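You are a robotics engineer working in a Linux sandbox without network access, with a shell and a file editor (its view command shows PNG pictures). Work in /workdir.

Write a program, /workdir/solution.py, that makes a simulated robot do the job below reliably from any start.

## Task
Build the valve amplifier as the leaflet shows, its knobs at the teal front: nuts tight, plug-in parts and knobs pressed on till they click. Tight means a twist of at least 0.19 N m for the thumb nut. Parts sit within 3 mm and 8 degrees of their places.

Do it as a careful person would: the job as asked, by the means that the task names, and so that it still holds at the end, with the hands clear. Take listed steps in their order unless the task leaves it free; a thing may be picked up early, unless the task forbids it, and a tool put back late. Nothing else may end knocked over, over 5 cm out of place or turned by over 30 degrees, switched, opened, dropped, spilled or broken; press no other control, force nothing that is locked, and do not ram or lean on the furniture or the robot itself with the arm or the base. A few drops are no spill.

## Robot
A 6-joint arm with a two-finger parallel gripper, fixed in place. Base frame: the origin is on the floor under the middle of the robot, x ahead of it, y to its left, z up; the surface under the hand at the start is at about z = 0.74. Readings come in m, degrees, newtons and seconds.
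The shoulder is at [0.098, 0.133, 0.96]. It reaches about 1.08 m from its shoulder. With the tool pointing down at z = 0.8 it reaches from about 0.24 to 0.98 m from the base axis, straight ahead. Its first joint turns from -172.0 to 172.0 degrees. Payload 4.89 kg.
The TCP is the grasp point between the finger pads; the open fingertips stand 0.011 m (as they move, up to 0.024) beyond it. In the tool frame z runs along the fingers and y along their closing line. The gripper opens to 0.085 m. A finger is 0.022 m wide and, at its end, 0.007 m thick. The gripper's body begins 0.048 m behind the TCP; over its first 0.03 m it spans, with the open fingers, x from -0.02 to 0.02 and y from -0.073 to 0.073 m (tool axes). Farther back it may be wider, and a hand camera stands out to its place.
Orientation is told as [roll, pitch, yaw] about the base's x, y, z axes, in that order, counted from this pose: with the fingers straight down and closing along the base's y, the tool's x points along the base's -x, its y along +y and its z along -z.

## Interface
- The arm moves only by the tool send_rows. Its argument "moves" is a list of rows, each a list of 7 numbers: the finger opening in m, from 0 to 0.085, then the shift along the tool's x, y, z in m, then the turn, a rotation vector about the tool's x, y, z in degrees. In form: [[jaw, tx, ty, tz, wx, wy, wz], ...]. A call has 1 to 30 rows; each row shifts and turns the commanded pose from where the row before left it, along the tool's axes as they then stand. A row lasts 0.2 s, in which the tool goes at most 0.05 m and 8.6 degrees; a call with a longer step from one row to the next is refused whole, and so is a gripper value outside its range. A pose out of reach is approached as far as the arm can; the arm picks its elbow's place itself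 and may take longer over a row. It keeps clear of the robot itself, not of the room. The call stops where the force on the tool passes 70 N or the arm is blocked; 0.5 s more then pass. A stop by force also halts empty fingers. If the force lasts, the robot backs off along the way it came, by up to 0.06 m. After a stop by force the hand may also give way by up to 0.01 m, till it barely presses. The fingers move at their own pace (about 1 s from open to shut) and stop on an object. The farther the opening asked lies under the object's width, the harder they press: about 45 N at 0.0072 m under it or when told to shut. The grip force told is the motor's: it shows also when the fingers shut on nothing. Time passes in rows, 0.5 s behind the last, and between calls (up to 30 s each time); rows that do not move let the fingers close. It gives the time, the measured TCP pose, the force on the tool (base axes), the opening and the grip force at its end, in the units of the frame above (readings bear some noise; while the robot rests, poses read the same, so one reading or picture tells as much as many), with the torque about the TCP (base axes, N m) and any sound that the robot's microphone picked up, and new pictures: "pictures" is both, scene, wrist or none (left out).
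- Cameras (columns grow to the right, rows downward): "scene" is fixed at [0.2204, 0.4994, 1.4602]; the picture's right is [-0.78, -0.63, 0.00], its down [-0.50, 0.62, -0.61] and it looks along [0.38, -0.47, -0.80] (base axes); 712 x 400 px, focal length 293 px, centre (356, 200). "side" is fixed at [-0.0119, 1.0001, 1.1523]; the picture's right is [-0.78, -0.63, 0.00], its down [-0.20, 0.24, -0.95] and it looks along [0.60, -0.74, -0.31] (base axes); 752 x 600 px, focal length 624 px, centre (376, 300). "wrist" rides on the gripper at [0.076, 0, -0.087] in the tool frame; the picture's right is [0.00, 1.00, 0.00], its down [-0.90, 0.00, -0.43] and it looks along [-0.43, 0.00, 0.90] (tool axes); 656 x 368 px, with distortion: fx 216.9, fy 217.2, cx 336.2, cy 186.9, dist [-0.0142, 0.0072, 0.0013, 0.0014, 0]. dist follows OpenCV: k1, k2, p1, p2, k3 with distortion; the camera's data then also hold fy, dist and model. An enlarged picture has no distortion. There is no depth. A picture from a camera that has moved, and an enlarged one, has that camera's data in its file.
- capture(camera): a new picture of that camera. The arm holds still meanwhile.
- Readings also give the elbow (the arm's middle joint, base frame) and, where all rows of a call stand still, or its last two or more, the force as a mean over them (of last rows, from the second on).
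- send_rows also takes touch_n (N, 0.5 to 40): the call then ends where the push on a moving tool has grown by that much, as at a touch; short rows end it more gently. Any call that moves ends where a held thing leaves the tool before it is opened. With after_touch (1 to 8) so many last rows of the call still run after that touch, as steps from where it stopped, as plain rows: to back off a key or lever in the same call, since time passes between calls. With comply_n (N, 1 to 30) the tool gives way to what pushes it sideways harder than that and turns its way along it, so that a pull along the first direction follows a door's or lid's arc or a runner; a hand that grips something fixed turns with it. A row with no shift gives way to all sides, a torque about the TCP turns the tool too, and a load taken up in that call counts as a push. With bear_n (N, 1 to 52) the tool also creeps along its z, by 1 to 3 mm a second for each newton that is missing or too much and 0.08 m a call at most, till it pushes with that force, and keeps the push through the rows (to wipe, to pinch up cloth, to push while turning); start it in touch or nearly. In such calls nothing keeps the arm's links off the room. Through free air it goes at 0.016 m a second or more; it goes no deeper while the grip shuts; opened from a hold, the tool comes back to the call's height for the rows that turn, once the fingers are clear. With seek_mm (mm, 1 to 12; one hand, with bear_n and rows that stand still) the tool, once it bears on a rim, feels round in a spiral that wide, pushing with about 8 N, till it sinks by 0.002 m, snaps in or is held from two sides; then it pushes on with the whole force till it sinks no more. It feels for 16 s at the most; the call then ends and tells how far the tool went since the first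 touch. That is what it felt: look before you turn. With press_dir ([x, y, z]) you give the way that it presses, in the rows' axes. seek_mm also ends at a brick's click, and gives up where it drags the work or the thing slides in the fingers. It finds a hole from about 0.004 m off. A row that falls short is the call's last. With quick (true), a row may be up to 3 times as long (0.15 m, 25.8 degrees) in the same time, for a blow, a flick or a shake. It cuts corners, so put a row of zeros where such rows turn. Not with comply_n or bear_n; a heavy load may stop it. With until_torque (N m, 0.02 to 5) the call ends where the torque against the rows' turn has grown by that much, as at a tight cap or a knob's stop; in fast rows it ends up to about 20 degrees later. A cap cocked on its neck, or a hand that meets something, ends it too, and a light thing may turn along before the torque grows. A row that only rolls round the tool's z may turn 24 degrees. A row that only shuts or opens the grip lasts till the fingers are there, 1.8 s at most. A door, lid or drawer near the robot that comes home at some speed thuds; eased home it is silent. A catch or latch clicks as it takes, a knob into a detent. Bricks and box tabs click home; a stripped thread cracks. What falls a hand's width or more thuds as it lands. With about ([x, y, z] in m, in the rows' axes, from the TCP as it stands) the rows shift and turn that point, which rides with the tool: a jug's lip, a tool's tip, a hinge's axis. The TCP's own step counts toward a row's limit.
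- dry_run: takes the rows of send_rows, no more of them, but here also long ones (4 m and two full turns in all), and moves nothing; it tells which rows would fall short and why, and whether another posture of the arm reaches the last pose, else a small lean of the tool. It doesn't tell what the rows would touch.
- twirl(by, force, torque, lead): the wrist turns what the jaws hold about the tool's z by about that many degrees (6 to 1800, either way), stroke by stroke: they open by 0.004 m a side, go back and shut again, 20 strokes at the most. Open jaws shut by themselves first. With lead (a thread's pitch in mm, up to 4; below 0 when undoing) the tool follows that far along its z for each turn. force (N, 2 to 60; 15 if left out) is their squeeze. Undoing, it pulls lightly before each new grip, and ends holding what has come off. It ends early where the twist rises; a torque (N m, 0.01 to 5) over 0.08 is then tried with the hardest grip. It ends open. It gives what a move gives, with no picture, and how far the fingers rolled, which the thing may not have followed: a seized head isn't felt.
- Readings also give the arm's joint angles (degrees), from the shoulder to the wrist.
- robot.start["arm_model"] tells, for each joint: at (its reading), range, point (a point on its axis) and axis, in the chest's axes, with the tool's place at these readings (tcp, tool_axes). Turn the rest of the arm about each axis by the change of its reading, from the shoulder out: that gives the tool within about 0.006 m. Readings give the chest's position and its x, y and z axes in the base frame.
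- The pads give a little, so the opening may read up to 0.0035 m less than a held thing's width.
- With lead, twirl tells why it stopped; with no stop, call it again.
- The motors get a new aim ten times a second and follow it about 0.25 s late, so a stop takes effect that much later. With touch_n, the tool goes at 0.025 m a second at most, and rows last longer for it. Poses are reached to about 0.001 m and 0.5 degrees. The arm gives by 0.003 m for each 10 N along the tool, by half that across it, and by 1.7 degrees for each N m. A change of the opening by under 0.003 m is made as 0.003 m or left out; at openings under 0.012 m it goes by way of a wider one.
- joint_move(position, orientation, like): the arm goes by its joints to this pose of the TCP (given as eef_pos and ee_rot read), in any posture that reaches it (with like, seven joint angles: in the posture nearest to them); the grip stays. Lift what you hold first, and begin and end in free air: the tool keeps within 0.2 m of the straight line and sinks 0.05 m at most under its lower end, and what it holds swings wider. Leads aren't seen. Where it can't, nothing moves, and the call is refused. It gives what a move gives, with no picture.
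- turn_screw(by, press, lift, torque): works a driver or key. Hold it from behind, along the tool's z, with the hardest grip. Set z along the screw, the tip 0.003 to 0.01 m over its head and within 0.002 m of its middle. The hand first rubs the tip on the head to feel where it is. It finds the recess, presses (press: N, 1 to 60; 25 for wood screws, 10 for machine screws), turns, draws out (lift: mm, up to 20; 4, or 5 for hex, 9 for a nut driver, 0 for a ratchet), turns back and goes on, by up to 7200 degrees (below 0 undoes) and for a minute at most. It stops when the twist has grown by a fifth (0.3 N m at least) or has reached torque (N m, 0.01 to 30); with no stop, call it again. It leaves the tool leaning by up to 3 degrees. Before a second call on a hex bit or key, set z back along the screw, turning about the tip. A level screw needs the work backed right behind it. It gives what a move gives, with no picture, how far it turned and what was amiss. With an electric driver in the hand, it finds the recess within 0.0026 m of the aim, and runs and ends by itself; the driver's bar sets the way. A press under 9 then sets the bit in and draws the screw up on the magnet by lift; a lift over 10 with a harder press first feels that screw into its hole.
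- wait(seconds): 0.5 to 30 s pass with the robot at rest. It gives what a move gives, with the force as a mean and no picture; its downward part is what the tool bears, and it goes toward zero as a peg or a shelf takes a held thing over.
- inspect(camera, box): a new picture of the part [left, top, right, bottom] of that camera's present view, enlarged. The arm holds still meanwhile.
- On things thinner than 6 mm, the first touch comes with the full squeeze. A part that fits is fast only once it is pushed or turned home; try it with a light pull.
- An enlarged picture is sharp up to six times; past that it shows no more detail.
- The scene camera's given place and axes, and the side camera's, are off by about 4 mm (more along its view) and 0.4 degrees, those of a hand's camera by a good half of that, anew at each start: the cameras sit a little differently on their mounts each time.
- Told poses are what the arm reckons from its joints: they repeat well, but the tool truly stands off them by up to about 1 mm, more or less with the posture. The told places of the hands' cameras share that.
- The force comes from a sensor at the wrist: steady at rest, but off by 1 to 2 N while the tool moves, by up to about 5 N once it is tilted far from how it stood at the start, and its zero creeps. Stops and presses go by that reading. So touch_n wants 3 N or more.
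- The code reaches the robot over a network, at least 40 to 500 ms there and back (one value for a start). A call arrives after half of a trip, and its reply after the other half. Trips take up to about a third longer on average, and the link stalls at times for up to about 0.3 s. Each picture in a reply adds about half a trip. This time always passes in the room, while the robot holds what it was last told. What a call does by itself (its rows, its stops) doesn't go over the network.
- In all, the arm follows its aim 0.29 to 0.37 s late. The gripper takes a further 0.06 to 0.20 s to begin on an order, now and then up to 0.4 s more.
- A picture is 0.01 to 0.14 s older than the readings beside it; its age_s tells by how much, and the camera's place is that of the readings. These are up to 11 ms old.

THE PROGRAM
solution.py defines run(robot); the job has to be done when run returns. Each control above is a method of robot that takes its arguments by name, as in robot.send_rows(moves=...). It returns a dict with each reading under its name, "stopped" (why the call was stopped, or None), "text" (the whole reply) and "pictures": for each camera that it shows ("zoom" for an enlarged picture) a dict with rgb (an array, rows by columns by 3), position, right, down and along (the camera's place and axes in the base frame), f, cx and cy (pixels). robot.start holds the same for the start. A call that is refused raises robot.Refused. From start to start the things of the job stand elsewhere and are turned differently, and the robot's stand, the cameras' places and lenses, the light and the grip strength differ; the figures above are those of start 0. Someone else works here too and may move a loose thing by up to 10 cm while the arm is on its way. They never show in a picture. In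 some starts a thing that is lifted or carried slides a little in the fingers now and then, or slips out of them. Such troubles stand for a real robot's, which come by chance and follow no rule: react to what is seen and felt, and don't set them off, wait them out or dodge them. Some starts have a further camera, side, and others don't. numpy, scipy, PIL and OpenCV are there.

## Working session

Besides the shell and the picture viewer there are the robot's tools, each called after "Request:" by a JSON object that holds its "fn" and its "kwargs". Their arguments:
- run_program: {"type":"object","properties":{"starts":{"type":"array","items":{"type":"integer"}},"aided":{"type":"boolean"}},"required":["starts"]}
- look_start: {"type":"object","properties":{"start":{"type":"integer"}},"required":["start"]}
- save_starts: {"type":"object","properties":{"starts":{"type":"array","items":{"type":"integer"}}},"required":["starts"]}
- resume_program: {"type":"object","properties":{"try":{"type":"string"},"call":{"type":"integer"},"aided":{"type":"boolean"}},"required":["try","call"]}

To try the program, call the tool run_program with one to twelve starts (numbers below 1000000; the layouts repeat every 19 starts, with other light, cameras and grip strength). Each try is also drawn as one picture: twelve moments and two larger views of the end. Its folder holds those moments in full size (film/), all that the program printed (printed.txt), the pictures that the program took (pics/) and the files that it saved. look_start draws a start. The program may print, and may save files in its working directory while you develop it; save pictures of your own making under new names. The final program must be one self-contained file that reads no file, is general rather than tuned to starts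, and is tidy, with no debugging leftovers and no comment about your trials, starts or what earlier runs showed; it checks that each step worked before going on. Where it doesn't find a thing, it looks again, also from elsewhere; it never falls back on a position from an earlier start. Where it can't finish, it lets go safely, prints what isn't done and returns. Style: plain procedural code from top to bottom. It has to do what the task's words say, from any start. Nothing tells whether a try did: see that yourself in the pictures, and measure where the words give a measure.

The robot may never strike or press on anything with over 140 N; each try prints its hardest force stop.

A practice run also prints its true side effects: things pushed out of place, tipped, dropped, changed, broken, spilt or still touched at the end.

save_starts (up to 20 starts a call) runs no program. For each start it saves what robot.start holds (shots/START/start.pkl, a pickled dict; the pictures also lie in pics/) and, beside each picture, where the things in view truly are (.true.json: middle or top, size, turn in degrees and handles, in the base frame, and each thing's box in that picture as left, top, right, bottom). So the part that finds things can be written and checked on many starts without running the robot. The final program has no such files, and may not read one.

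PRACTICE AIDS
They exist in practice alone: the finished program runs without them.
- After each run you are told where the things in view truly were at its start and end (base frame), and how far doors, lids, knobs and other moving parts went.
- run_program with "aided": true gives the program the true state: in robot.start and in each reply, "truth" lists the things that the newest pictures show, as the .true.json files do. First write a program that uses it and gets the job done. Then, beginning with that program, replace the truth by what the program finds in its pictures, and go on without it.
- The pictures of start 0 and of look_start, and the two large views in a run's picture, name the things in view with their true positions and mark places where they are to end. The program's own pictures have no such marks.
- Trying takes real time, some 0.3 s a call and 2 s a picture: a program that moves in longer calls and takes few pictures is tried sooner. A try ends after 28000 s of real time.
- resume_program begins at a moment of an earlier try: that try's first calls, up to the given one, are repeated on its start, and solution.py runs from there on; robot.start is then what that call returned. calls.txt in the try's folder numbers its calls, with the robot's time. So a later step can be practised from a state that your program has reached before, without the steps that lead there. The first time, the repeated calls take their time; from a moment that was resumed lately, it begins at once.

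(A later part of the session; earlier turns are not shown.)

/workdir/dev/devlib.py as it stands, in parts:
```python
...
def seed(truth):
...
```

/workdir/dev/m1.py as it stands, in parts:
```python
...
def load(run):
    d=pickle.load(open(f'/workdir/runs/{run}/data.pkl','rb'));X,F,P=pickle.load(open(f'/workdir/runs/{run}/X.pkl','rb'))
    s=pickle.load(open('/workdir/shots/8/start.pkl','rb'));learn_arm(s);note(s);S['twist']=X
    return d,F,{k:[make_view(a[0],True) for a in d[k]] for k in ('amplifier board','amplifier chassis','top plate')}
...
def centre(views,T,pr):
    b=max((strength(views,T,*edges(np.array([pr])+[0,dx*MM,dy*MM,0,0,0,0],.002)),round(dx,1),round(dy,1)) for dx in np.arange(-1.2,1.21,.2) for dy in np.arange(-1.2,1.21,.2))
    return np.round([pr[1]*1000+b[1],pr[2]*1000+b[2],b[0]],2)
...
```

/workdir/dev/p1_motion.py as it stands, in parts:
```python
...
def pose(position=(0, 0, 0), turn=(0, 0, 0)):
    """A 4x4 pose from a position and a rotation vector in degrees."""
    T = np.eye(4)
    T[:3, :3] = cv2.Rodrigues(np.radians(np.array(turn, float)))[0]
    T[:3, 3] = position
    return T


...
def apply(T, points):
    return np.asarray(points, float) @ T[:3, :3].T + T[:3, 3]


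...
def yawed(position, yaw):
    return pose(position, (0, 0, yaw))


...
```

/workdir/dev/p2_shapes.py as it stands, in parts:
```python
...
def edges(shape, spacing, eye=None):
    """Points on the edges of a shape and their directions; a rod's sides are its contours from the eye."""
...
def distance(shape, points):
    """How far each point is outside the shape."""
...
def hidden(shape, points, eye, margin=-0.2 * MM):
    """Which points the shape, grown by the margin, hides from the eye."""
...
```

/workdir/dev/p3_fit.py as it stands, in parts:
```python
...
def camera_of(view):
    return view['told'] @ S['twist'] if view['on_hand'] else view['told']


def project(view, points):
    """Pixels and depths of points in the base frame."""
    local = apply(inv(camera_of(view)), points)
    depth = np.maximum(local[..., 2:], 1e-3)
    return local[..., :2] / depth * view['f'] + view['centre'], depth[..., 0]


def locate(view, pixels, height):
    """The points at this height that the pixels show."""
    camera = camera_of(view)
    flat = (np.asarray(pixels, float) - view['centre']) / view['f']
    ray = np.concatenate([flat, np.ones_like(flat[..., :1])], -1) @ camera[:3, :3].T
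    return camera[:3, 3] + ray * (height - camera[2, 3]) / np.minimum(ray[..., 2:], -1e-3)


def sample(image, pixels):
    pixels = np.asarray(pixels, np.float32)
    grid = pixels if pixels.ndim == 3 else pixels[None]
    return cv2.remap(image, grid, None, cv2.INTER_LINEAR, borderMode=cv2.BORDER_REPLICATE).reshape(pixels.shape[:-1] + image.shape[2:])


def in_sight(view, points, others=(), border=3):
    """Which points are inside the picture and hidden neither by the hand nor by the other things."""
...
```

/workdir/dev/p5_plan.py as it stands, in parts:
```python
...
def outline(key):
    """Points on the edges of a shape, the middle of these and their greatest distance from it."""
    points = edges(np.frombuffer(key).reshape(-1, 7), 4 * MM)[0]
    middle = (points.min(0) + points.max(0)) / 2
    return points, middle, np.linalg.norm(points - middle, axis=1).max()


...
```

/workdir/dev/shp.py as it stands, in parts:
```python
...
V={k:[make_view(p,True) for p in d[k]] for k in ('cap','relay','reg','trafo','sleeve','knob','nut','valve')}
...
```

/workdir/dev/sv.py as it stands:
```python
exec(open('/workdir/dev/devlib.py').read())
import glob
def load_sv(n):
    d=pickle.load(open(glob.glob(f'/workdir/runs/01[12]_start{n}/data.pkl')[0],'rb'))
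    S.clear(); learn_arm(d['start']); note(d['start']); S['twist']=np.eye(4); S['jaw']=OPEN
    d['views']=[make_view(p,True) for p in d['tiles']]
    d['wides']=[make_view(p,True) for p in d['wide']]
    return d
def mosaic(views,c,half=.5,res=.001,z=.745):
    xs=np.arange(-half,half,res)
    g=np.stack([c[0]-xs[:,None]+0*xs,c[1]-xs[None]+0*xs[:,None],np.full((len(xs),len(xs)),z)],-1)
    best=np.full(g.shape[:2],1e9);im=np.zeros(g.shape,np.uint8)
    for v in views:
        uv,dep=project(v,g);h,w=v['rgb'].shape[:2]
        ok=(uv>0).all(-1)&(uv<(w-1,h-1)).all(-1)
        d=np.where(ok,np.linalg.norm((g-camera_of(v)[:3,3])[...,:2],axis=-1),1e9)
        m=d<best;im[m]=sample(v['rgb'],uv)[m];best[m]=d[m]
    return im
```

View /tmp/mo1.png

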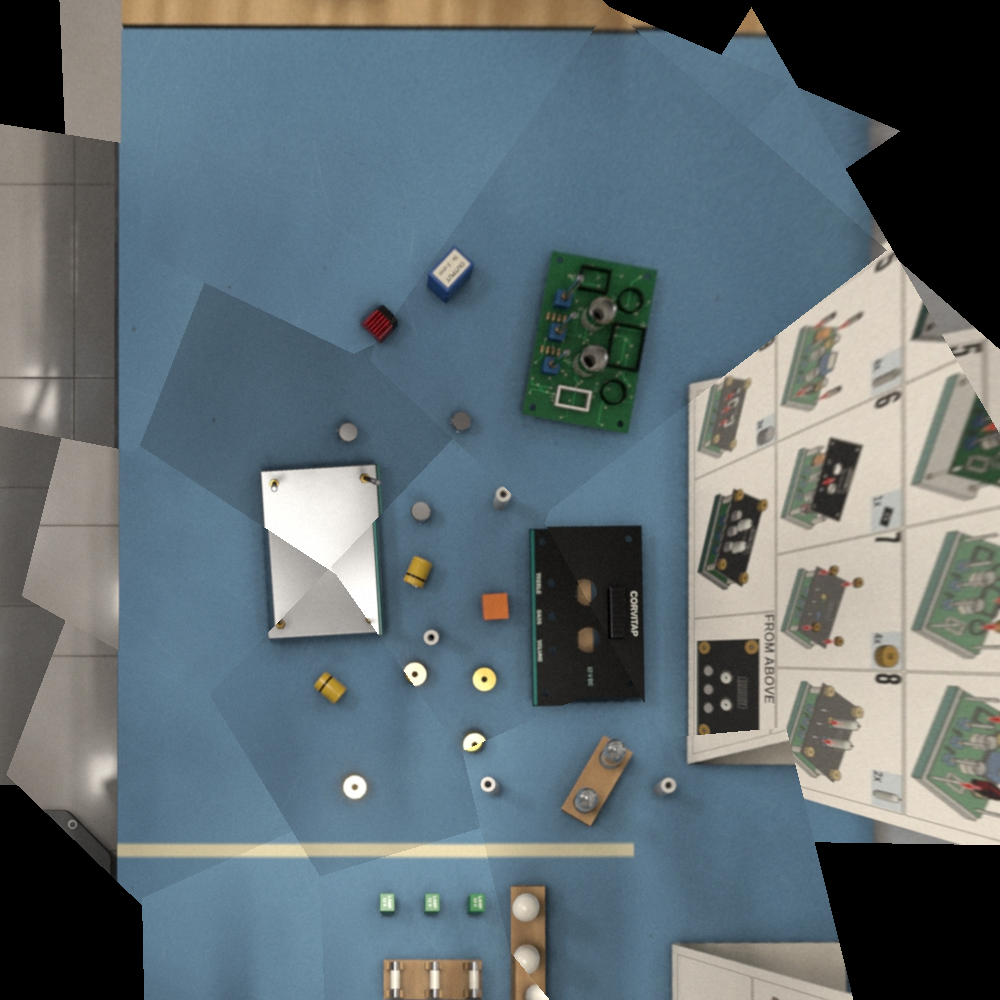

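View /tmp/mo9.png

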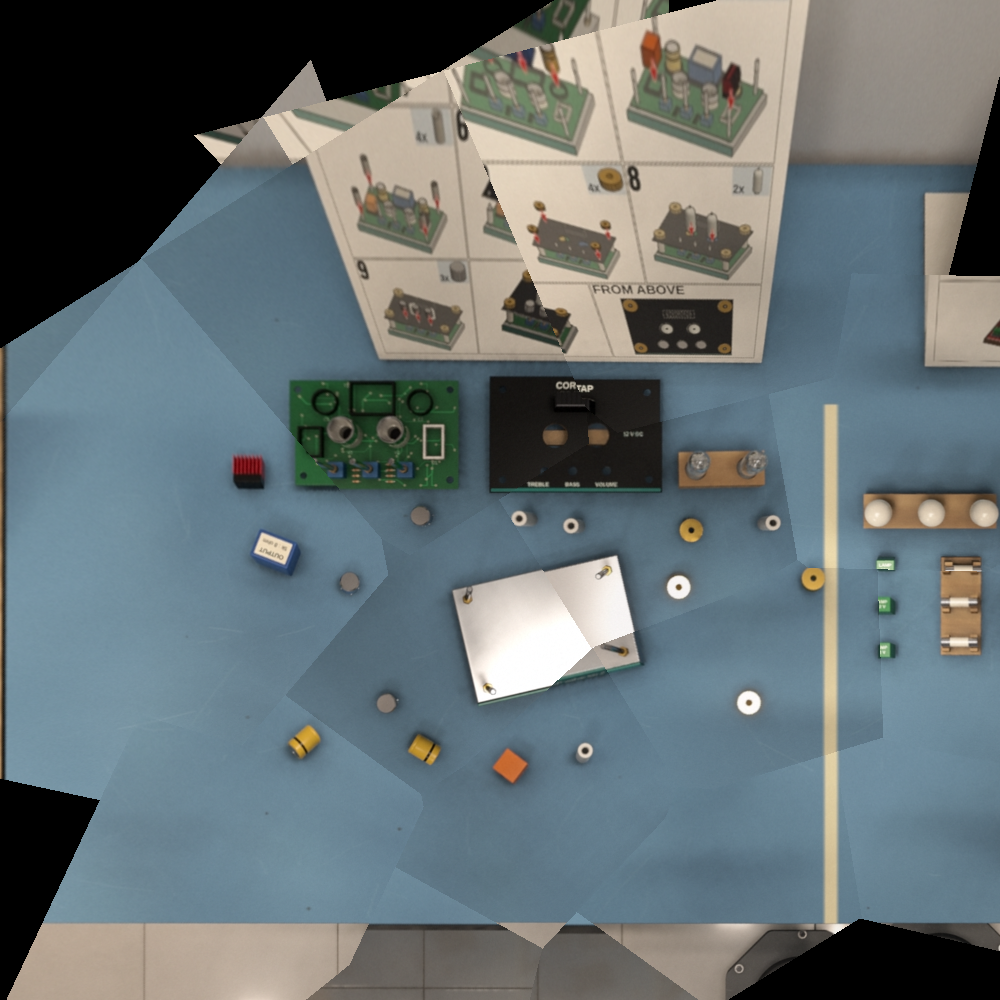

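```bash
cd /workdir; cat > /tmp/a.py <<'E'
exec(open('/workdir/dev/sv.py').read())
import collections
st=collections.defaultdict(list)
def tabcol(v):
    rgb=cv2.GaussianBlur(v['rgb'].astype(np.float32),(0,0),1)+3
    L=np.log(rgb); u=L[...,2]-L[...,0]; w=L[...,2]-L[...,1]
    m=(u>.25)&(u<1.1)&(w>0.02)&(w<.5)
    return L,np.median(L[m],0),m.mean()
for n in range(19):
    d=load_sv(n); tr=d['truth']; seed(tr)
    tc=[tabcol(v) for v in d['views']]
    a=np.array([t[1] for t in tc]);print(n,np.exp(np.median(a,0)).round(),'sd chroma',(a[:,2]-a[:,0]).std().round(3),'bright',np.exp(a[:,1].min()).round(),np.exp(a[:,1].max()).round(),'share min',min(t[2] for t in tc).round(2))
    for v,(L,c,_) in zip(d['views'],tc):
        for t in S['things']:
            k=t['kind'];sh=SOLID[k]
            if k in('board','plate','chassis'):
                p=np.random.uniform(-1,1,(40,3))*(.08,.05,0)+(0,0,.016*(k=='chassis'))
            else:
                p=outline(sh.tobytes())[1]+np.random.uniform(-1,1,(40,3))*.005
            P=apply(t['T'],p);ok=in_sight(v,P)
            if ok.sum()>20: st[k].append(sample(L-c,project(v,P[ok])[0]))
import matplotlib
E
python3 /tmp/a.py 2>&1 | tail -22
```

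```text
1 [ 97. 126. 146.] sd chroma 0.007 bright 101.0 146.0 share min 0.16
2 [ 82. 109. 133.] sd chroma 0.008 bright 87.0 122.0 share min 0.26
3 [ 71.  99. 119.] sd chroma 0.007 bright 76.0 113.0 share min 0.15
4 [111. 151. 188.] sd chroma 0.01 bright 130.0 168.0 share min 0.25
5 [ 94. 121. 139.] sd chroma 0.008 bright 109.0 139.0 share min 0.1
6 [ 93. 120. 137.] sd chroma 0.012 bright 96.0 144.0 share min 0.25
7 [ 79. 106. 125.] sd chroma 0.01 bright 85.0 126.0 share min 0.21
8 [ 92. 132. 163.] sd chroma 0.019 bright 123.0 162.0 share min 0.11
9 [104. 131. 147.] sd chroma 0.012 bright 113.0 152.0 share min 0.23
10 [ 90. 119. 140.] sd chroma 0.006 bright 107.0 135.0 share min 0.16
11 [ 80. 104. 125.] sd chroma 0.007 bright 95.0 127.0 share min 0.32
12 [ 93. 128. 154.] sd chroma 0.01 bright 105.0 155.0 share min 0.12
13 [ 78. 104. 120.] sd chroma 0.007 bright 83.0 121.0 share min 0.22
14 [ 82. 105. 119.] sd chroma 0.011 bright 77.0 132.0 share min 0.16
15 [ 74. 100. 122.] sd chroma 0.013 bright 91.0 126.0 share min 0.24
16 [ 79. 112. 137.] sd chroma 0.006 bright 95.0 139.0 share min 0.14
17 [ 78. 108. 134.] sd chroma 0.007 bright 97.0 128.0 share min 0.23
18 [ 76. 100. 118.] sd chroma 0.008 bright 87.0 112.0 share min 0.26
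Traceback (most recent call last):
  File "/tmp/a.py", line 22, in <module>
    import matplotlib
ModuleNotFoundError: No module named 'matplotlib'
```

```bash
cd /workdir; sed -i '/import matplotlib/d; s/;print(n,np.exp.*$//' /tmp/a.py; cat >> /tmp/a.py <<'E'
ims=[]
for k in st:
    a=np.vstack(st[k]); im=np.full((300,600,3),255,np.uint8)
    u=a[:,0]-a[:,1];w=a[:,2]-a[:,1];b=a.mean(1)
    col=np.clip(np.exp(a)*(85,115,140),0,255)[:,::-1]
    for x0 in (0,300):
        for g in np.arange(-2,2.1,.5):
            cv2.line(im,(int(x0+100+g*80),0),(int(x0+100+g*80),300),(220,220,220)) if -1<=g<=2.4 else 0
            cv2.line(im,(x0,int(100-g*80)),(x0+300,int(100-g*80)),(220,220,220))
        cv2.drawMarker(im,(x0+100,100),(0,0,255))
    for i in np.random.permutation(len(a))[:3000]:
        cv2.circle(im,(int(100+u[i]*80),int(100-w[i]*80)),1,(col[i]*.85).tolist(),-1)
        cv2.circle(im,(int(400+u[i]*80),int(100-b[i]*80)),1,(col[i]*.85).tolist(),-1)
    cv2.putText(im,k,(5,290),0,.6,(0,0,0));ims.append(im)
    print(k,np.percentile(u,(10,50,90)).round(2),np.percentile(w,(10,50,90)).round(2),np.percentile(b,(10,50,90)).round(2))
cv2.imwrite('/tmp/o.png',np.vstack([np.hstack(ims[i:i+2]) for i in range(0,10,2)]))
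E
python3 /tmp/a.py 2>&1 | tail -22
```

```text
sleeve [0.18 0.26 0.31] [-0.21 -0.17 -0.11] [-0.26  0.04  0.53]
capacitor [0.45 0.48 0.5 ] [-1.26 -1.09 -0.78] [-0.38  0.02  0.24]
regulator [0.98 1.6  2.04] [-0.15 -0.06  0.07] [-1.48 -1.13 -0.78]
chassis [0.27 0.28 0.3 ] [-0.19 -0.17 -0.16] [-0.07  0.28  0.86]
knob [0.24 0.3  0.31] [-0.2  -0.18 -0.12] [-0.37 -0.03  0.74]
valve [0.22 0.27 0.34] [-0.25 -0.18 -0.14] [-0.42 -0.24  0.14]
board [-0.52 -0.28  0.25] [-0.68 -0.56 -0.24] [-1.31 -0.78 -0.24]
plate [0.26 0.3  0.34] [-0.25 -0.2  -0.16] [-1.7  -1.42 -0.84]
relay [0.77 0.9  0.94] [-1.43 -1.11 -0.63] [-0.31 -0.18  0.15]
transformer [0.3  0.32 0.33] [-0.28 -0.27 -0.22] [0.22 0.46 0.58]
```

View /tmp/o.png

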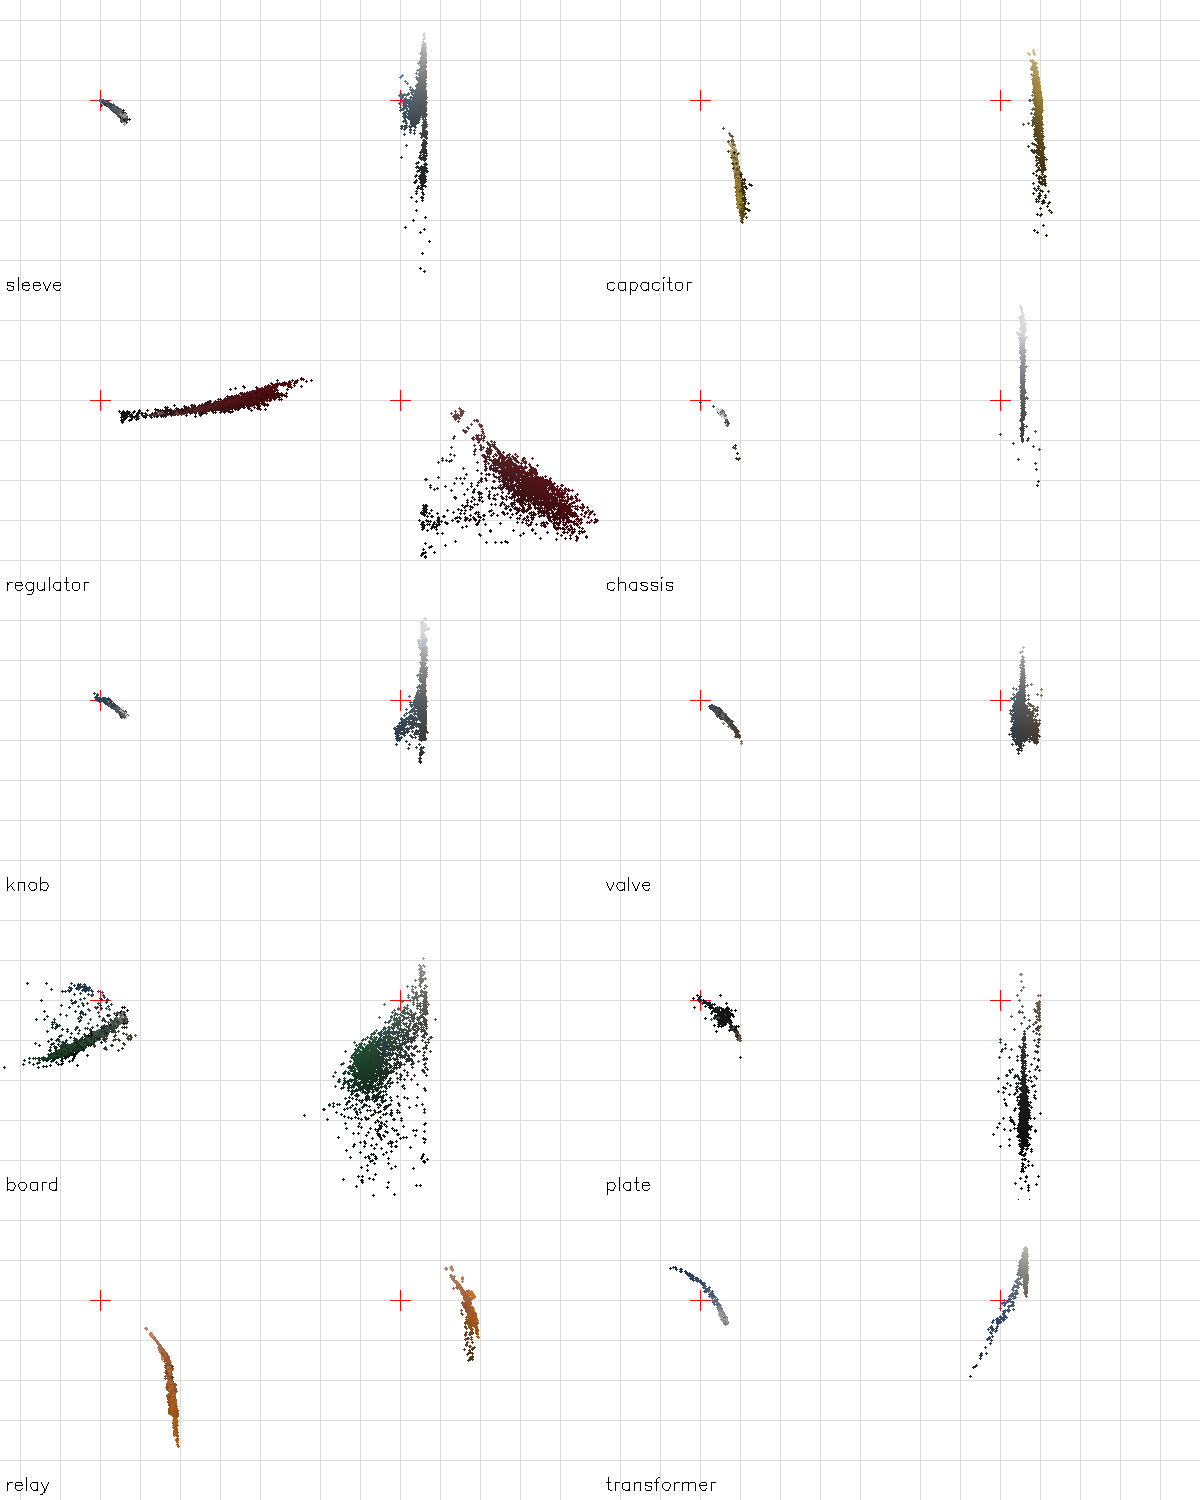

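```bash
cd /workdir; cat dev/shp.py | head -20; ls runs/013_start8 | head -30; python3 - <<'E'
import pickle
d=pickle.load(open('/workdir/runs/013_start8/data.pkl','rb'))
print({k:(len(v) if hasattr(v,'__len__') else v) for k,v in d.items()})
E
```

```text
exec(open('/workdir/dev/devlib.py').read())
d=pickle.load(open('/workdir/runs/013_start8/data.pkl','rb'))
learn_arm(d['start']);note(d['start']);S['twist']=pose(np.array([.93,-.22,-1.62])*MM,(.124,.023,.487))
V={k:[make_view(p,True) for p in d[k]] for k in ('cap','relay','reg','trafo','sleeve','knob','nut','valve')}
def best(shape,Ts,views,slack=(4,4,1,0,0,8)):
    return max((fit(shape,T,views,slack) for T in Ts),key=lambda r:r[1])
def lying(c,shape,h): return [yawed(c,a)@pose(turn=(0,90,0))@pose((0,0,-h/2*MM)) for a in range(0,360,20)]
def show(k,shape,T):
    r=[]
    for v in V[k]:
        im=draw(v,[(shape,T)],k=1)[::-1,::-1];h,w=im.shape[:2]
        r.append(cv2.resize(im[:,w//2-h//2-40:w//2+h//2+40] if k!='valve' else im,(320,256) if k!='valve' else (480,270),interpolation=cv2.INTER_AREA))
    while len(r)<6:r.append(r[0]*0)
    return np.hstack(r)
calls.txt
data.pkl
film
film.png
pics
printed.txt
solution.py
{'truth': 16, 'start': 16, 'cap': 6, 'relay': 6, 'reg': 6, 'trafo': 6, 'sleeve': 4, 'knob': 6, 'nut': 4, 'valve': 6}
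```

```bash
cd /workdir; cat > /tmp/a.py <<'E'
exec(open('/workdir/dev/shp.py').read())
rows=[]
for k in ('relay','reg','trafo','nut','knob','valve'):
    r=[]
    for v in V[k]:
        im=v['rgb'][::-1,::-1,::-1];h,w=im.shape[:2]
        r.append(cv2.resize(im[40:-40,w//2-h//2+20:w//2+h//2-20] if k!='valve' else im[:,110:-110],(250,220),interpolation=cv2.INTER_AREA))
    while len(r)<6:r.append(r[0]*0)
    rows.append(np.hstack(r))
cv2.imwrite('/tmp/o.png',np.vstack(rows))
E
python3 /tmp/a.py
```

```text
(no output)
```

View /tmp/o.png

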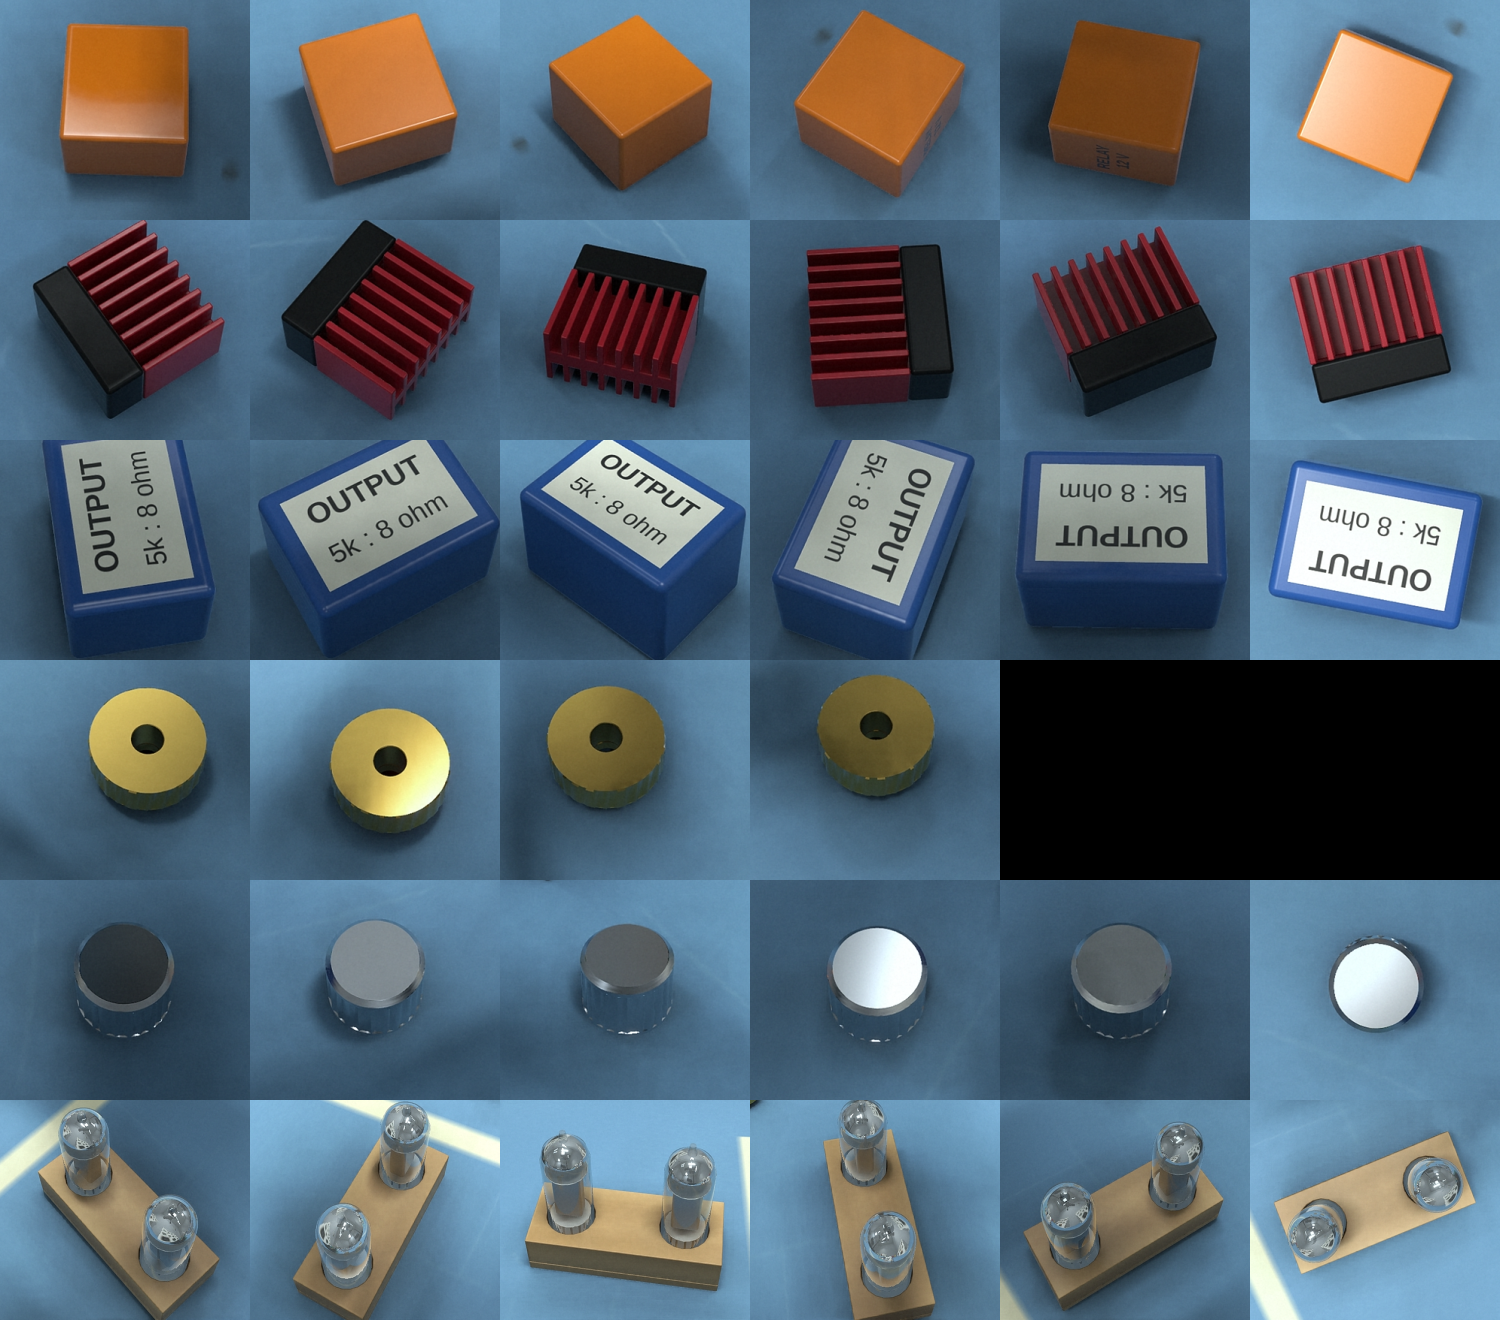

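```bash
cd /workdir; cat > dev/p6_find.py <<'E'


# ---------------------------------------------------------------- colours

# Ranges of hue (degrees), saturation and brightness (the table's is 1).
COLOURS = {
    'table': (192, 218, 0.22, 0.5, 0.35, 9), 'tape': (42, 70, 0.13, 0.4, 0.9, 9), 'green': (95, 160, 0.3, 1, 0.1, 9),
    'teal': (160, 188, 0.4, 1, 0.15, 9), 'navy': (208, 240, 0.5, 1, 0.15, 9), 'yellow': (38, 65, 0.4, 1, 0.2, 9),
    'orange': (10, 35, 0.5, 1, 0.3, 9), 'wood': (22, 42, 0.25, 0.6, 0.4, 9), 'red': (330, 370, 0.4, 1, 0.1, 9),
    'dark': (0, 360, 0, 1, 0, 0.42), 'grey': (0, 360, 0, 0.2, 0.2, 9), 'bright': (0, 360, 0, 1, 1.15, 9),
}
PAINT = {
    'chassis': 'grey', 'board': 'green', 'plate': 'dark', 'holder': 'wood grey', 'capacitor': 'yellow dark',
    'transformer': 'navy grey', 'regulator': 'red dark', 'relay': 'orange', 'sleeve': 'grey dark',
    'nut': 'yellow bright dark', 'knob': 'grey dark', 'valve': 'grey dark',
}
# A colour that the part must show, and where: this tells its ends or its front and back apart.
MARKS = {kind: (colour, np.array(prisms)) for kind, (colour, prisms) in {
    'chassis': ('teal', [box(0, -63.4, 10.6, 10.6, 180, 0.4), box(0, -64.8, 4, 8, 180, 0.4)]),
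    'board': ('navy', [box(x, y, 9.6, 9.6, 12, 12) for x, y in SHAFTS]),
    'plate': ('teal', [box(0, -59, 0, 0, 180, 0.5)]),
    'holder': ('wood', [box(0, 0, 21.6, 21.6, 20, 26)]),
    'capacitor': ('dark', [rod(0, 0, 20, 20, 22.2)]),
    'transformer': ('grey', [box(0, 0, 28.5, 28.5, 30, 19)]),
    'regulator': ('red', [box(0, 0, 22, 26, 15.6, 28.3)]),
}.items()}


def table_colour(rgb):
    """The median of a picture's table-blue pixels, or None if it shows few."""
    red, green, blue = rgb[::3, ::3].reshape(-1, 3).T + 3.0
    table = (blue > 1.28 * red) & (blue < 2.3 * red) & (blue > 1.04 * green) & (green > 1.12 * red)
    return np.median(np.c_[red, green, blue][table], 0) if table.mean() > 0.04 else None


def coloured(view, names):
    """Which pixels have one of the named colours. The table serves as the colour chart."""
    if 'hsv' not in view:
        table = table_colour(view['rgb'])
        S['tint'] = S['tint'] if table is None else table
        view['hsv'] = cv2.cvtColor(np.float32((view['smooth'] ** 2 - 7) * (0.638, 0.844, 1) / S['tint']), cv2.COLOR_RGB2HSV)
    hue, saturation, value = np.moveaxis(view['hsv'], 2, 0)
    for name in set(names.split()) - set(view):
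        h0, h1, s0, s1, v0, v1 = COLOURS[name]
        view[name] = ((hue - h0) % 360 <= h1 - h0) & (saturation >= s0) & (saturation <= s1) & (value >= v0) & (value < v1)
    return np.float32(np.any([view[name] for name in names.split()], 0))


def mark_seen(kind, T, views):
    """How much of a part's mark shows where this pose puts it."""
    colour, prisms = MARKS[kind]
    points = edges(prisms, MM)[0]
    shown = []
    for view in views:
        eye = apply(inv(T), camera_of(view)[:3, 3])
        visible = apply(T, points[~hidden(SHAPE[kind], points, eye) & in_sight(view, apply(T, points))])
        shown += list(sample(coloured(view, colour), project(view, visible)[0])) if len(visible) else []
    return np.sum(shown) / (len(shown) + 5)


# ---------------------------------------------------------------- finding things

CELL = 2 * MM


def from_above(views, names, corner, cells, height):
    """Maps of a level plane: the share of the views that show these colours there, and how many see it."""
    total, count = np.zeros((2, cells, cells), np.float32)
    plane = np.array([[0, CELL, corner[0]], [CELL, 0, corner[1]], [0, 0, height], [0, 0, 1]])
    for view in views:
        if 'open' not in view:
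            rows, columns = view['rgb'].shape[:2]
            pixels = np.mgrid[4:columns - 3:8, 4:rows - 3:8].T
            free = in_sight(view, locate(view, pixels, S['table']).reshape(-1, 3), border=0).reshape(pixels.shape[:2])
            view['open'] = cv2.resize(cv2.erode(np.float32(free), None), (columns, rows), interpolation=cv2.INTER_NEAREST)
        lens = np.array([[view['f'], 0, view['centre'][0]], [0, view['f'], view['centre'][1]], [0, 0, 1]])
        warp = lambda image: cv2.warpPerspective(image, lens @ (inv(camera_of(view)) @ plane)[:3], (cells, cells),
                                                 flags=cv2.WARP_INVERSE_MAP | cv2.INTER_LINEAR)
        total += warp(coloured(view, names) * view['open'])
        count += warp(view['open'])
    return total / np.maximum(count, 0.5), count


def resting(kind, turn):
    """A part's pose when it rests on the origin, turned so."""
    T = pose(turn=turn)
    points = apply(T, outline(SOLID[kind].tobytes())[0])
    return at(T, -np.r_[(points.min(0) + points.max(0))[:2] / 2, points[:, 2].min()])


def candidates(kind, turn, views, centre, half, floor, most):
    """Poses in which a part's colours and outline match the views, each with a score."""
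    rest = resting(kind, turn)
    body = SOLID[kind][:1]
    top = apply(rest, outline(body.tobytes())[0])[:, 2].max()
    level = top / 2 + 2 * MM if kind in ROUND and not abs(rest[2, 2]) > 0.9 else top - 0.5 * MM
    corner, cells = np.asarray(centre[:2]) - half, int(2 * half / CELL)
    own, count = from_above(views, PAINT[kind], corner, cells, floor + level)
    bare = from_above(views, 'table tape', corner, cells, floor + level)[0]
    reach = int(outline(body.tobytes())[2] / CELL) + 6
    grid = np.mgrid[-reach:reach + 1, -reach:reach + 1].reshape(2, -1).T * CELL
    yaws = [0] if kind in ROUND and abs(rest[2, 2]) > 0.9 else range(0, 180, 5 if reach > 25 else 15)
    scores = []
    for yaw in yaws:
        points = apply(inv(yawed((0, 0, 0), yaw) @ rest), np.c_[grid, np.full(len(grid), level)])
        outside = distance(body, points).reshape(2 * reach + 1, -1)
        mean = lambda image, mask: cv2.filter2D(image, -1, np.float32(mask / mask.sum()), borderType=cv2.BORDER_CONSTANT)
        inner, ring = outside < 0, (outside > 2 * MM) & (outside < 8 * MM)
        scores.append(mean(own, inner) + mean(0.5 * (bare - own), ring) - 0.5)
    best = np.max(scores, 0)
    peaks = np.argwhere((best == ndimage.maximum_filter(best, 9)) & (best > 0.2))
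    peaks = sorted(peaks, key=lambda p: -best[tuple(p)])[:most]
    return [(best[i, j], yawed((*(corner + CELL * np.array([i, j])), floor), yaws[np.argmax([s[i, j] for s in scores])]) @ rest)
            for i, j in peaks]


def middle_of(kind, T):
    return apply(T, outline(SOLID[kind].tobytes())[1])


def slack_of(kind, T, shift):
    """How a resting part may differ from a pose, in the terms of fit."""
    axes = np.abs(T[:3, :3].T)
    if kind in ('board', 'plate'):
        return np.r_[shift, shift, 4, 3, 3, 5]
    return np.r_[axes @ (shift, shift, 0), axes @ (0, 0, 0 if kind in ROUND and abs(T[2, 2]) > 0.9 else 8)]


def flips(kind, T):
    """The poses that have the same outline."""
    middle = pose(outline(SOLID[kind].tobytes())[1] * (0, 0, 1))
    turns = [(0, 0, 180)] if kind in ('chassis', 'board', 'plate') else [(180, 0, 0)] if kind in MARKS and kind != 'holder' else []
    return [T] + [T @ middle @ pose(turn=turn) @ inv(middle) for turn in turns]


def settle(kind, T, views, reach=4 * MM, others=()):
    """Fit a part to the views either way round. Gives the pose and a score."""
    results = []
    for start in flips(kind, T):
        fitted, score = fit(SHAPE[kind], start, views, slack_of(kind, T, reach / MM), reach, others)
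        results.append((score + (0.3 * mark_seen(kind, fitted, views) if kind in MARKS else 0), score, fitted))
    _, score, fitted = max(results, key=lambda result: result[0])
    return fitted, score


def showing(views, point, most=3):
    """The views that show a point best."""
    good = [view for view in views if in_sight(view, point[None], border=20)[0]]
    return sorted(good, key=lambda view: np.linalg.norm(camera_of(view)[:3, 3] - point) / view['f'])[:most]
E
cat > /tmp/a.py <<'E'
exec(open('/workdir/dev/sv.py').read())
exec(open('/workdir/dev/p6_find.py').read())
import sys
COUNT={'chassis':1,'board':1,'plate':1,'holder':1,'capacitor':2,'transformer':1,'regulator':1,'relay':1,'sleeve':4,'nut':4,'knob':3}
res={}
for n in range(int(sys.argv[1]),19,2):
    d=load_sv(n); tr=d['truth']; seed(tr); S['tint']=np.array([85,115,140.])
    c=np.mean([t['centre'] for t in tr if t['name'] in('amplifier board','top plate','amplifier chassis')],0)
    t0=time.time();out=[]
    for k in COUNT:
        turn=(0,90,0) if k in('capacitor','regulator','relay') else (0,0,0)
        for s,T in candidates(k,turn,d['views'],c,.56,S['table']+(.014 if k in('board','plate') else 0),COUNT[k]+4):
            vs=showing(d['views'],middle_of(k,T))
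            if not vs: continue
            F,e=settle(k,T,vs,(6 if k in('chassis','board','plate') else 4)*MM)
            m=middle_of(k,F)
            tk=[t for t in S['things'] if t['kind']==k]
            dist=min([np.linalg.norm((middle_of(k,t['T'])-m)[:2]) for t in tk],default=-1e-3)
            out.append((k,s,e,mark_seen(k,F,vs) if k in MARKS else -1,dist*1000,F,len(vs)))
    res[n]=out;print(n,time.time()-t0,len(out))
pickle.dump(res,open(f'/tmp/res{sys.argv[1]}.pkl','wb'))
E
export OMP_NUM_THREADS=1; (python3 /tmp/a.py 0 & python3 /tmp/a.py 1; wait) 2>&1 | tail -20
```

```text
1 8.49339771270752 59
3 7.595743894577026 51
5 8.511555194854736 59
7 8.291168689727783 56
9 8.578055143356323 58
11 7.759928464889526 53
13 8.113847732543945 53
15 8.285057067871094 58
17 7.830273628234863 53
0 8.556523561477661 59
2 8.326294422149658 56
4 8.404609203338623 55
6 8.247357845306396 58
8 7.920337915420532 56
10 8.598868370056152 59
12 7.891846656799316 55
14 8.011735200881958 57
16 8.006839036941528 59
18 7.484139680862427 52
```

```bash
cd /workdir; cat > /tmp/b.py <<'E'
import pickle,numpy as np
res={**pickle.load(open('/tmp/res0.pkl','rb')),**pickle.load(open('/tmp/res1.pkl','rb'))}
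COUNT={'chassis':1,'board':1,'plate':1,'holder':1,'capacitor':2,'transformer':1,'regulator':1,'relay':1,'sleeve':4,'nut':4,'knob':3}
for k in COUNT:
    print('==',k)
    line=[]
    for n in sorted(res):
        c=sorted([o for o in res[n] if o[0]==k],key=lambda o:-(o[1]+o[2]))
        g=c[:COUNT[k]];nx=c[COUNT[k]:COUNT[k]+1]
        w=g[-1]
        line.append(f"{n}:{w[1]*100:.0f}/{w[2]*100:.0f}"+(f"m{min(o[3] for o in g)*100:.0f}" if w[3]>=0 else '')+f" d{sorted(o[4] for o in g)[-1-(k=='knob')]:.0f}"+(f" >{nx[0][1]*100:.0f}/{nx[0][2]*100:.0f}" if nx else '')+('' if len(g)==COUNT[k] else ' MISSING'))
    print(' | '.join(line))
E
python3 /tmp/b.py
```

```text
== chassis
0:84/59m17 d4 >51/31 | 1:87/65m6 d6 >47/40 | 2:88/76m11 d3 >41/30 | 3:86/87m0 d3 >46/35 | 4:86/75m24 d0 >46/43 | 5:83/69m2 d3 >60/33 | 6:91/90m1 d3 >45/30 | 7:81/83m9 d1 >45/35 | 8:89/81m35 d4 >48/50 | 9:82/76m15 d2 >44/34 | 10:86/87m23 d2 >45/32 | 11:84/77m4 d2 >42/54 | 12:91/86m52 d2 >49/31 | 13:80/80m19 d2 >40/38 | 14:81/67m32 d5 >41/26 | 15:89/81m35 d1 >42/41 | 16:83/91m0 d2 >57/34 | 17:88/81m23 d3 >40/35 | 18:86/83m50 d3 >44/32
== board
0:63/80m57 d5 >32/38 | 1:70/78m53 d7 >34/38 | 2:72/80m45 d2 >31/39 | 3:29/87m42 d3 | 4:66/74m45 d2 >33/40 | 5:54/80m12 d4 >23/31 | 6:66/86m55 d3 >34/40 | 7:55/74m54 d3 >29/42 | 8:68/88m19 d3 >38/46 | 9:69/84m74 d2 >31/36 | 10:69/86m48 d2 >33/45 | 11:64/80m61 d2 | 12:67/89m53 d2 >30/42 | 13:66/82m62 d2 >34/34 | 14:38/91m44 d5 >38/50 | 15:69/84m72 d1 >33/46 | 16:60/87m36 d1 >28/43 | 17:46/86m48 d3 >20/39 | 18:74/81m46 d3 >32/33
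== plate
0:81/89m54 d4 >40/38 | 1:78/69m84 d6 >41/34 | 2:81/86m76 d3 >28/40 | 3:71/89m84 d3 | 4:78/74m41 d3 | 5:82/86m27 d3 >37/31 | 6:76/93m40 d3 >43/32 | 7:70/94m36 d1 >41/29 | 8:67/90m60 d3 >26/43 | 9:76/87m99 d1 >39/39 | 10:74/91m99 d2 >38/34 | 11:81/87m67 d3 >38/37 | 12:76/94m77 d3 >29/33 | 13:78/76m93 d3 | 14:72/77m99 d5 >39/38 | 15:73/92m56 d2 >41/36 | 16:71/95m59 d2 >40/31 | 17:77/93m40 d3 | 18:76/88m74 d4 >33/26
== holder
0:65/66m83 d-1 >53/45 | 1:59/69m97 d-1 >50/47 | 2:63/71m81 d-1 >53/57 | 3:69/76m83 d-1 >63/69 | 4:72/74m82 d-1 >66/51 | 5:63/75m93 d-1 >66/63 | 6:66/89m89 d-1 >49/50 | 7:63/70m88 d-1 >45/43 | 8:60/82m83 d-1 >67/68 | 9:66/80m79 d-1 >50/51 | 10:51/90m84 d-1 >54/52 | 11:64/67m82 d-1 >54/60 | 12:62/93m91 d-1 >67/70 | 13:54/69m84 d-1 >52/56 | 14:56/58m87 d-1 >52/47 | 15:67/90m88 d-1 >52/43 | 16:58/82m86 d-1 >67/67 | 17:55/88m83 d-1 >68/38 | 18:69/86m87 d-1 >51/61
== capacitor
0:81/63m35 d3 >68/39 | 1:85/71m2 d6 >55/36 | 2:80/85m31 d2 >68/52 | 3:82/61m5 d4 >63/44 | 4:77/65m28 d2 >51/46 | 5:81/84m0 d4 >57/37 | 6:83/89m43 d4 >69/43 | 7:75/50m12 d1 >55/50 | 8:82/80m46 d3 >63/42 | 9:82/76m8 d1 >67/50 | 10:86/82m10 d2 >67/41 | 11:81/75m8 d3 >66/42 | 12:86/84m60 d3 >64/46 | 13:86/81m24 d3 >66/49 | 14:70/64m15 d6 >57/42 | 15:84/74m11 d2 >66/54 | 16:88/78m45 d3 >70/48 | 17:82/77m28 d2 >68/43 | 18:84/84m33 d4 >61/49
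== transformer
0:64/71m81 d3 >43/40 | 1:58/81m98 d6 >54/32 | 2:61/67m86 d3 >63/32 | 3:55/76m89 d3 >42/52 | 4:62/81m68 d2 >46/44 | 5:65/72m98 d3 >53/37 | 6:65/87m98 d3 >42/45 | 7:49/58m72 d4 >40/48 | 8:57/86m96 d3 >50/50 | 9:61/75m95 d1 >51/43 | 10:58/94m98 d2 >53/43 | 11:66/70m96 d1 >47/45 | 12:63/81m96 d4 >48/49 | 13:63/83m98 d3 >54/27 | 14:46/87m95 d3 >54/36 | 15:62/79m98 d2 >42/41 | 16:69/88m98 d2 >53/51 | 17:62/85m98 d4 >59/39 | 18:73/88m98 d3 >46/42
== regulator
0:83/82m61 d2 >42/49 | 1:89/79m87 d6 >52/30 | 2:81/85m86 d2 >53/34 | 3:73/71m62 d2 >39/50 | 4:70/61m43 d1 >40/63 | 5:83/77m76 d2 >53/33 | 6:85/95m84 d3 >53/34 | 7:69/76m38 d6 >48/34 | 8:76/81m87 d3 >49/38 | 9:74/81m81 d2 >37/55 | 10:85/85m82 d1 >53/35 | 11:86/75m47 d2 >53/37 | 12:72/91m74 d4 >49/36 | 13:85/82m88 d2 >51/41 | 14:73/66m89 d6 >51/33 | 15:81/79m76 d3 >40/49 | 16:86/92m88 d3 >52/31 | 17:78/80m46 d3 >51/36 | 18:59/88m64 d4 >48/47
== relay
0:84/50 d4 >29/43 | 1:69/81 d6 | 2:80/85 d3 | 3:69/63 d2 | 4:37/56 d3 | 5:77/64 d3 >26/41 | 6:73/96 d4 >26/51 | 7:65/50 d1 | 8:67/78 d4 >29/31 | 9:72/72 d1 | 10:64/78 d2 | 11:57/65 d4 | 12:77/97 d2 >30/42 | 13:76/75 d2 | 14:66/65 d6 | 15:76/89 d2 >26/44 | 16:81/81 d2 >23/47 | 17:75/79 d3 >24/40 | 18:77/90 d3 >31/39
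== sleeve
0:67/64 d4 >66/58 | 1:80/69 d7 >48/47 | 2:79/73 d3 >53/40 | 3:70/61 d3 >70/49 | 4:64/61 d3 >60/40 | 5:70/64 d3 >50/50 | 6:85/81 d3 >83/38 | 7:67/59 d3 >41/37 | 8:65/74 d4 >74/27 | 9:77/72 d1 >54/44 | 10:73/91 d2 >48/69 | 11:83/75 d3 >50/53 | 12:83/86 d4 >52/37 | 13:77/75 d2 >54/39 | 14:68/64 d279 >57/61 | 15:79/79 d2 >90/47 | 16:73/84 d2 >54/47 | 17:80/69 d4 >55/44 | 18:68/91 d4 >65/42
== nut
0:77/68 d-1 >65/55 | 1:78/72 d-1 >65/58 | 2:78/63 d-1 >62/60 | 3:67/56 d-1 >66/51 | 4:67/48 d-1 >65/49 | 5:78/74 d-1 >71/50 | 6:73/79 d-1 >65/61 | 7:58/58 d-1 >61/55 | 8:75/67 d-1 >71/51 | 9:80/69 d-1 >70/53 | 10:77/71 d-1 >65/62 | 11:80/71 d-1 >67/47 | 12:75/76 d-1 >70/57 | 13:85/74 d-1 >70/58 | 14:62/56 d-1 >66/48 | 15:79/78 d-1 >65/54 | 16:82/88 d-1 >67/60 | 17:78/74 d-1 >64/55 | 18:80/80 d-1 >64/52
== knob
0:89/60 d3 >61/50 | 1:91/61 d6 >68/46 | 2:91/68 d4 >68/53 | 3:81/60 d3 >65/49 | 4:74/66 d2 >69/54 | 5:91/64 d3 >69/49 | 6:85/82 d4 >62/55 | 7:76/58 d5 >69/56 | 8:81/61 d4 >55/61 | 9:92/69 d2 >66/49 | 10:87/75 d3 >67/49 | 11:92/57 d4 >65/47 | 12:90/67 d4 >75/59 | 13:89/76 d2 >61/49 | 14:72/48 d4 >65/48 | 15:86/71 d3 >70/54 | 16:87/80 d4 >74/59 | 17:85/72 d4 >69/71 | 18:91/69 d4 >69/49
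```

```bash
cd /workdir; cat > /tmp/c.py <<'E'
exec(open('/workdir/dev/sv.py').read())
exec(open('/workdir/dev/p6_find.py').read())
res={**pickle.load(open('/tmp/res0.pkl','rb')),**pickle.load(open('/tmp/res1.pkl','rb'))}
ims=[]
for n in (3,14,7,4):
    d=load_sv(n); tr=d['truth']; seed(tr); S['tint']=np.array([85,115,140.])
    c=np.mean([t['centre'] for t in tr],0)
    im=mosaic(d['views'],c,half=.42,res=.0011,z=.752)
    ims.append(np.clip(im*1.3,0,255).astype(np.uint8)[...,::-1])
cv2.imwrite('/tmp/o.png',np.vstack([np.hstack(ims[:2]),np.hstack(ims[2:])]))
E
python3 /tmp/c.py
```

```text
(no output)
```

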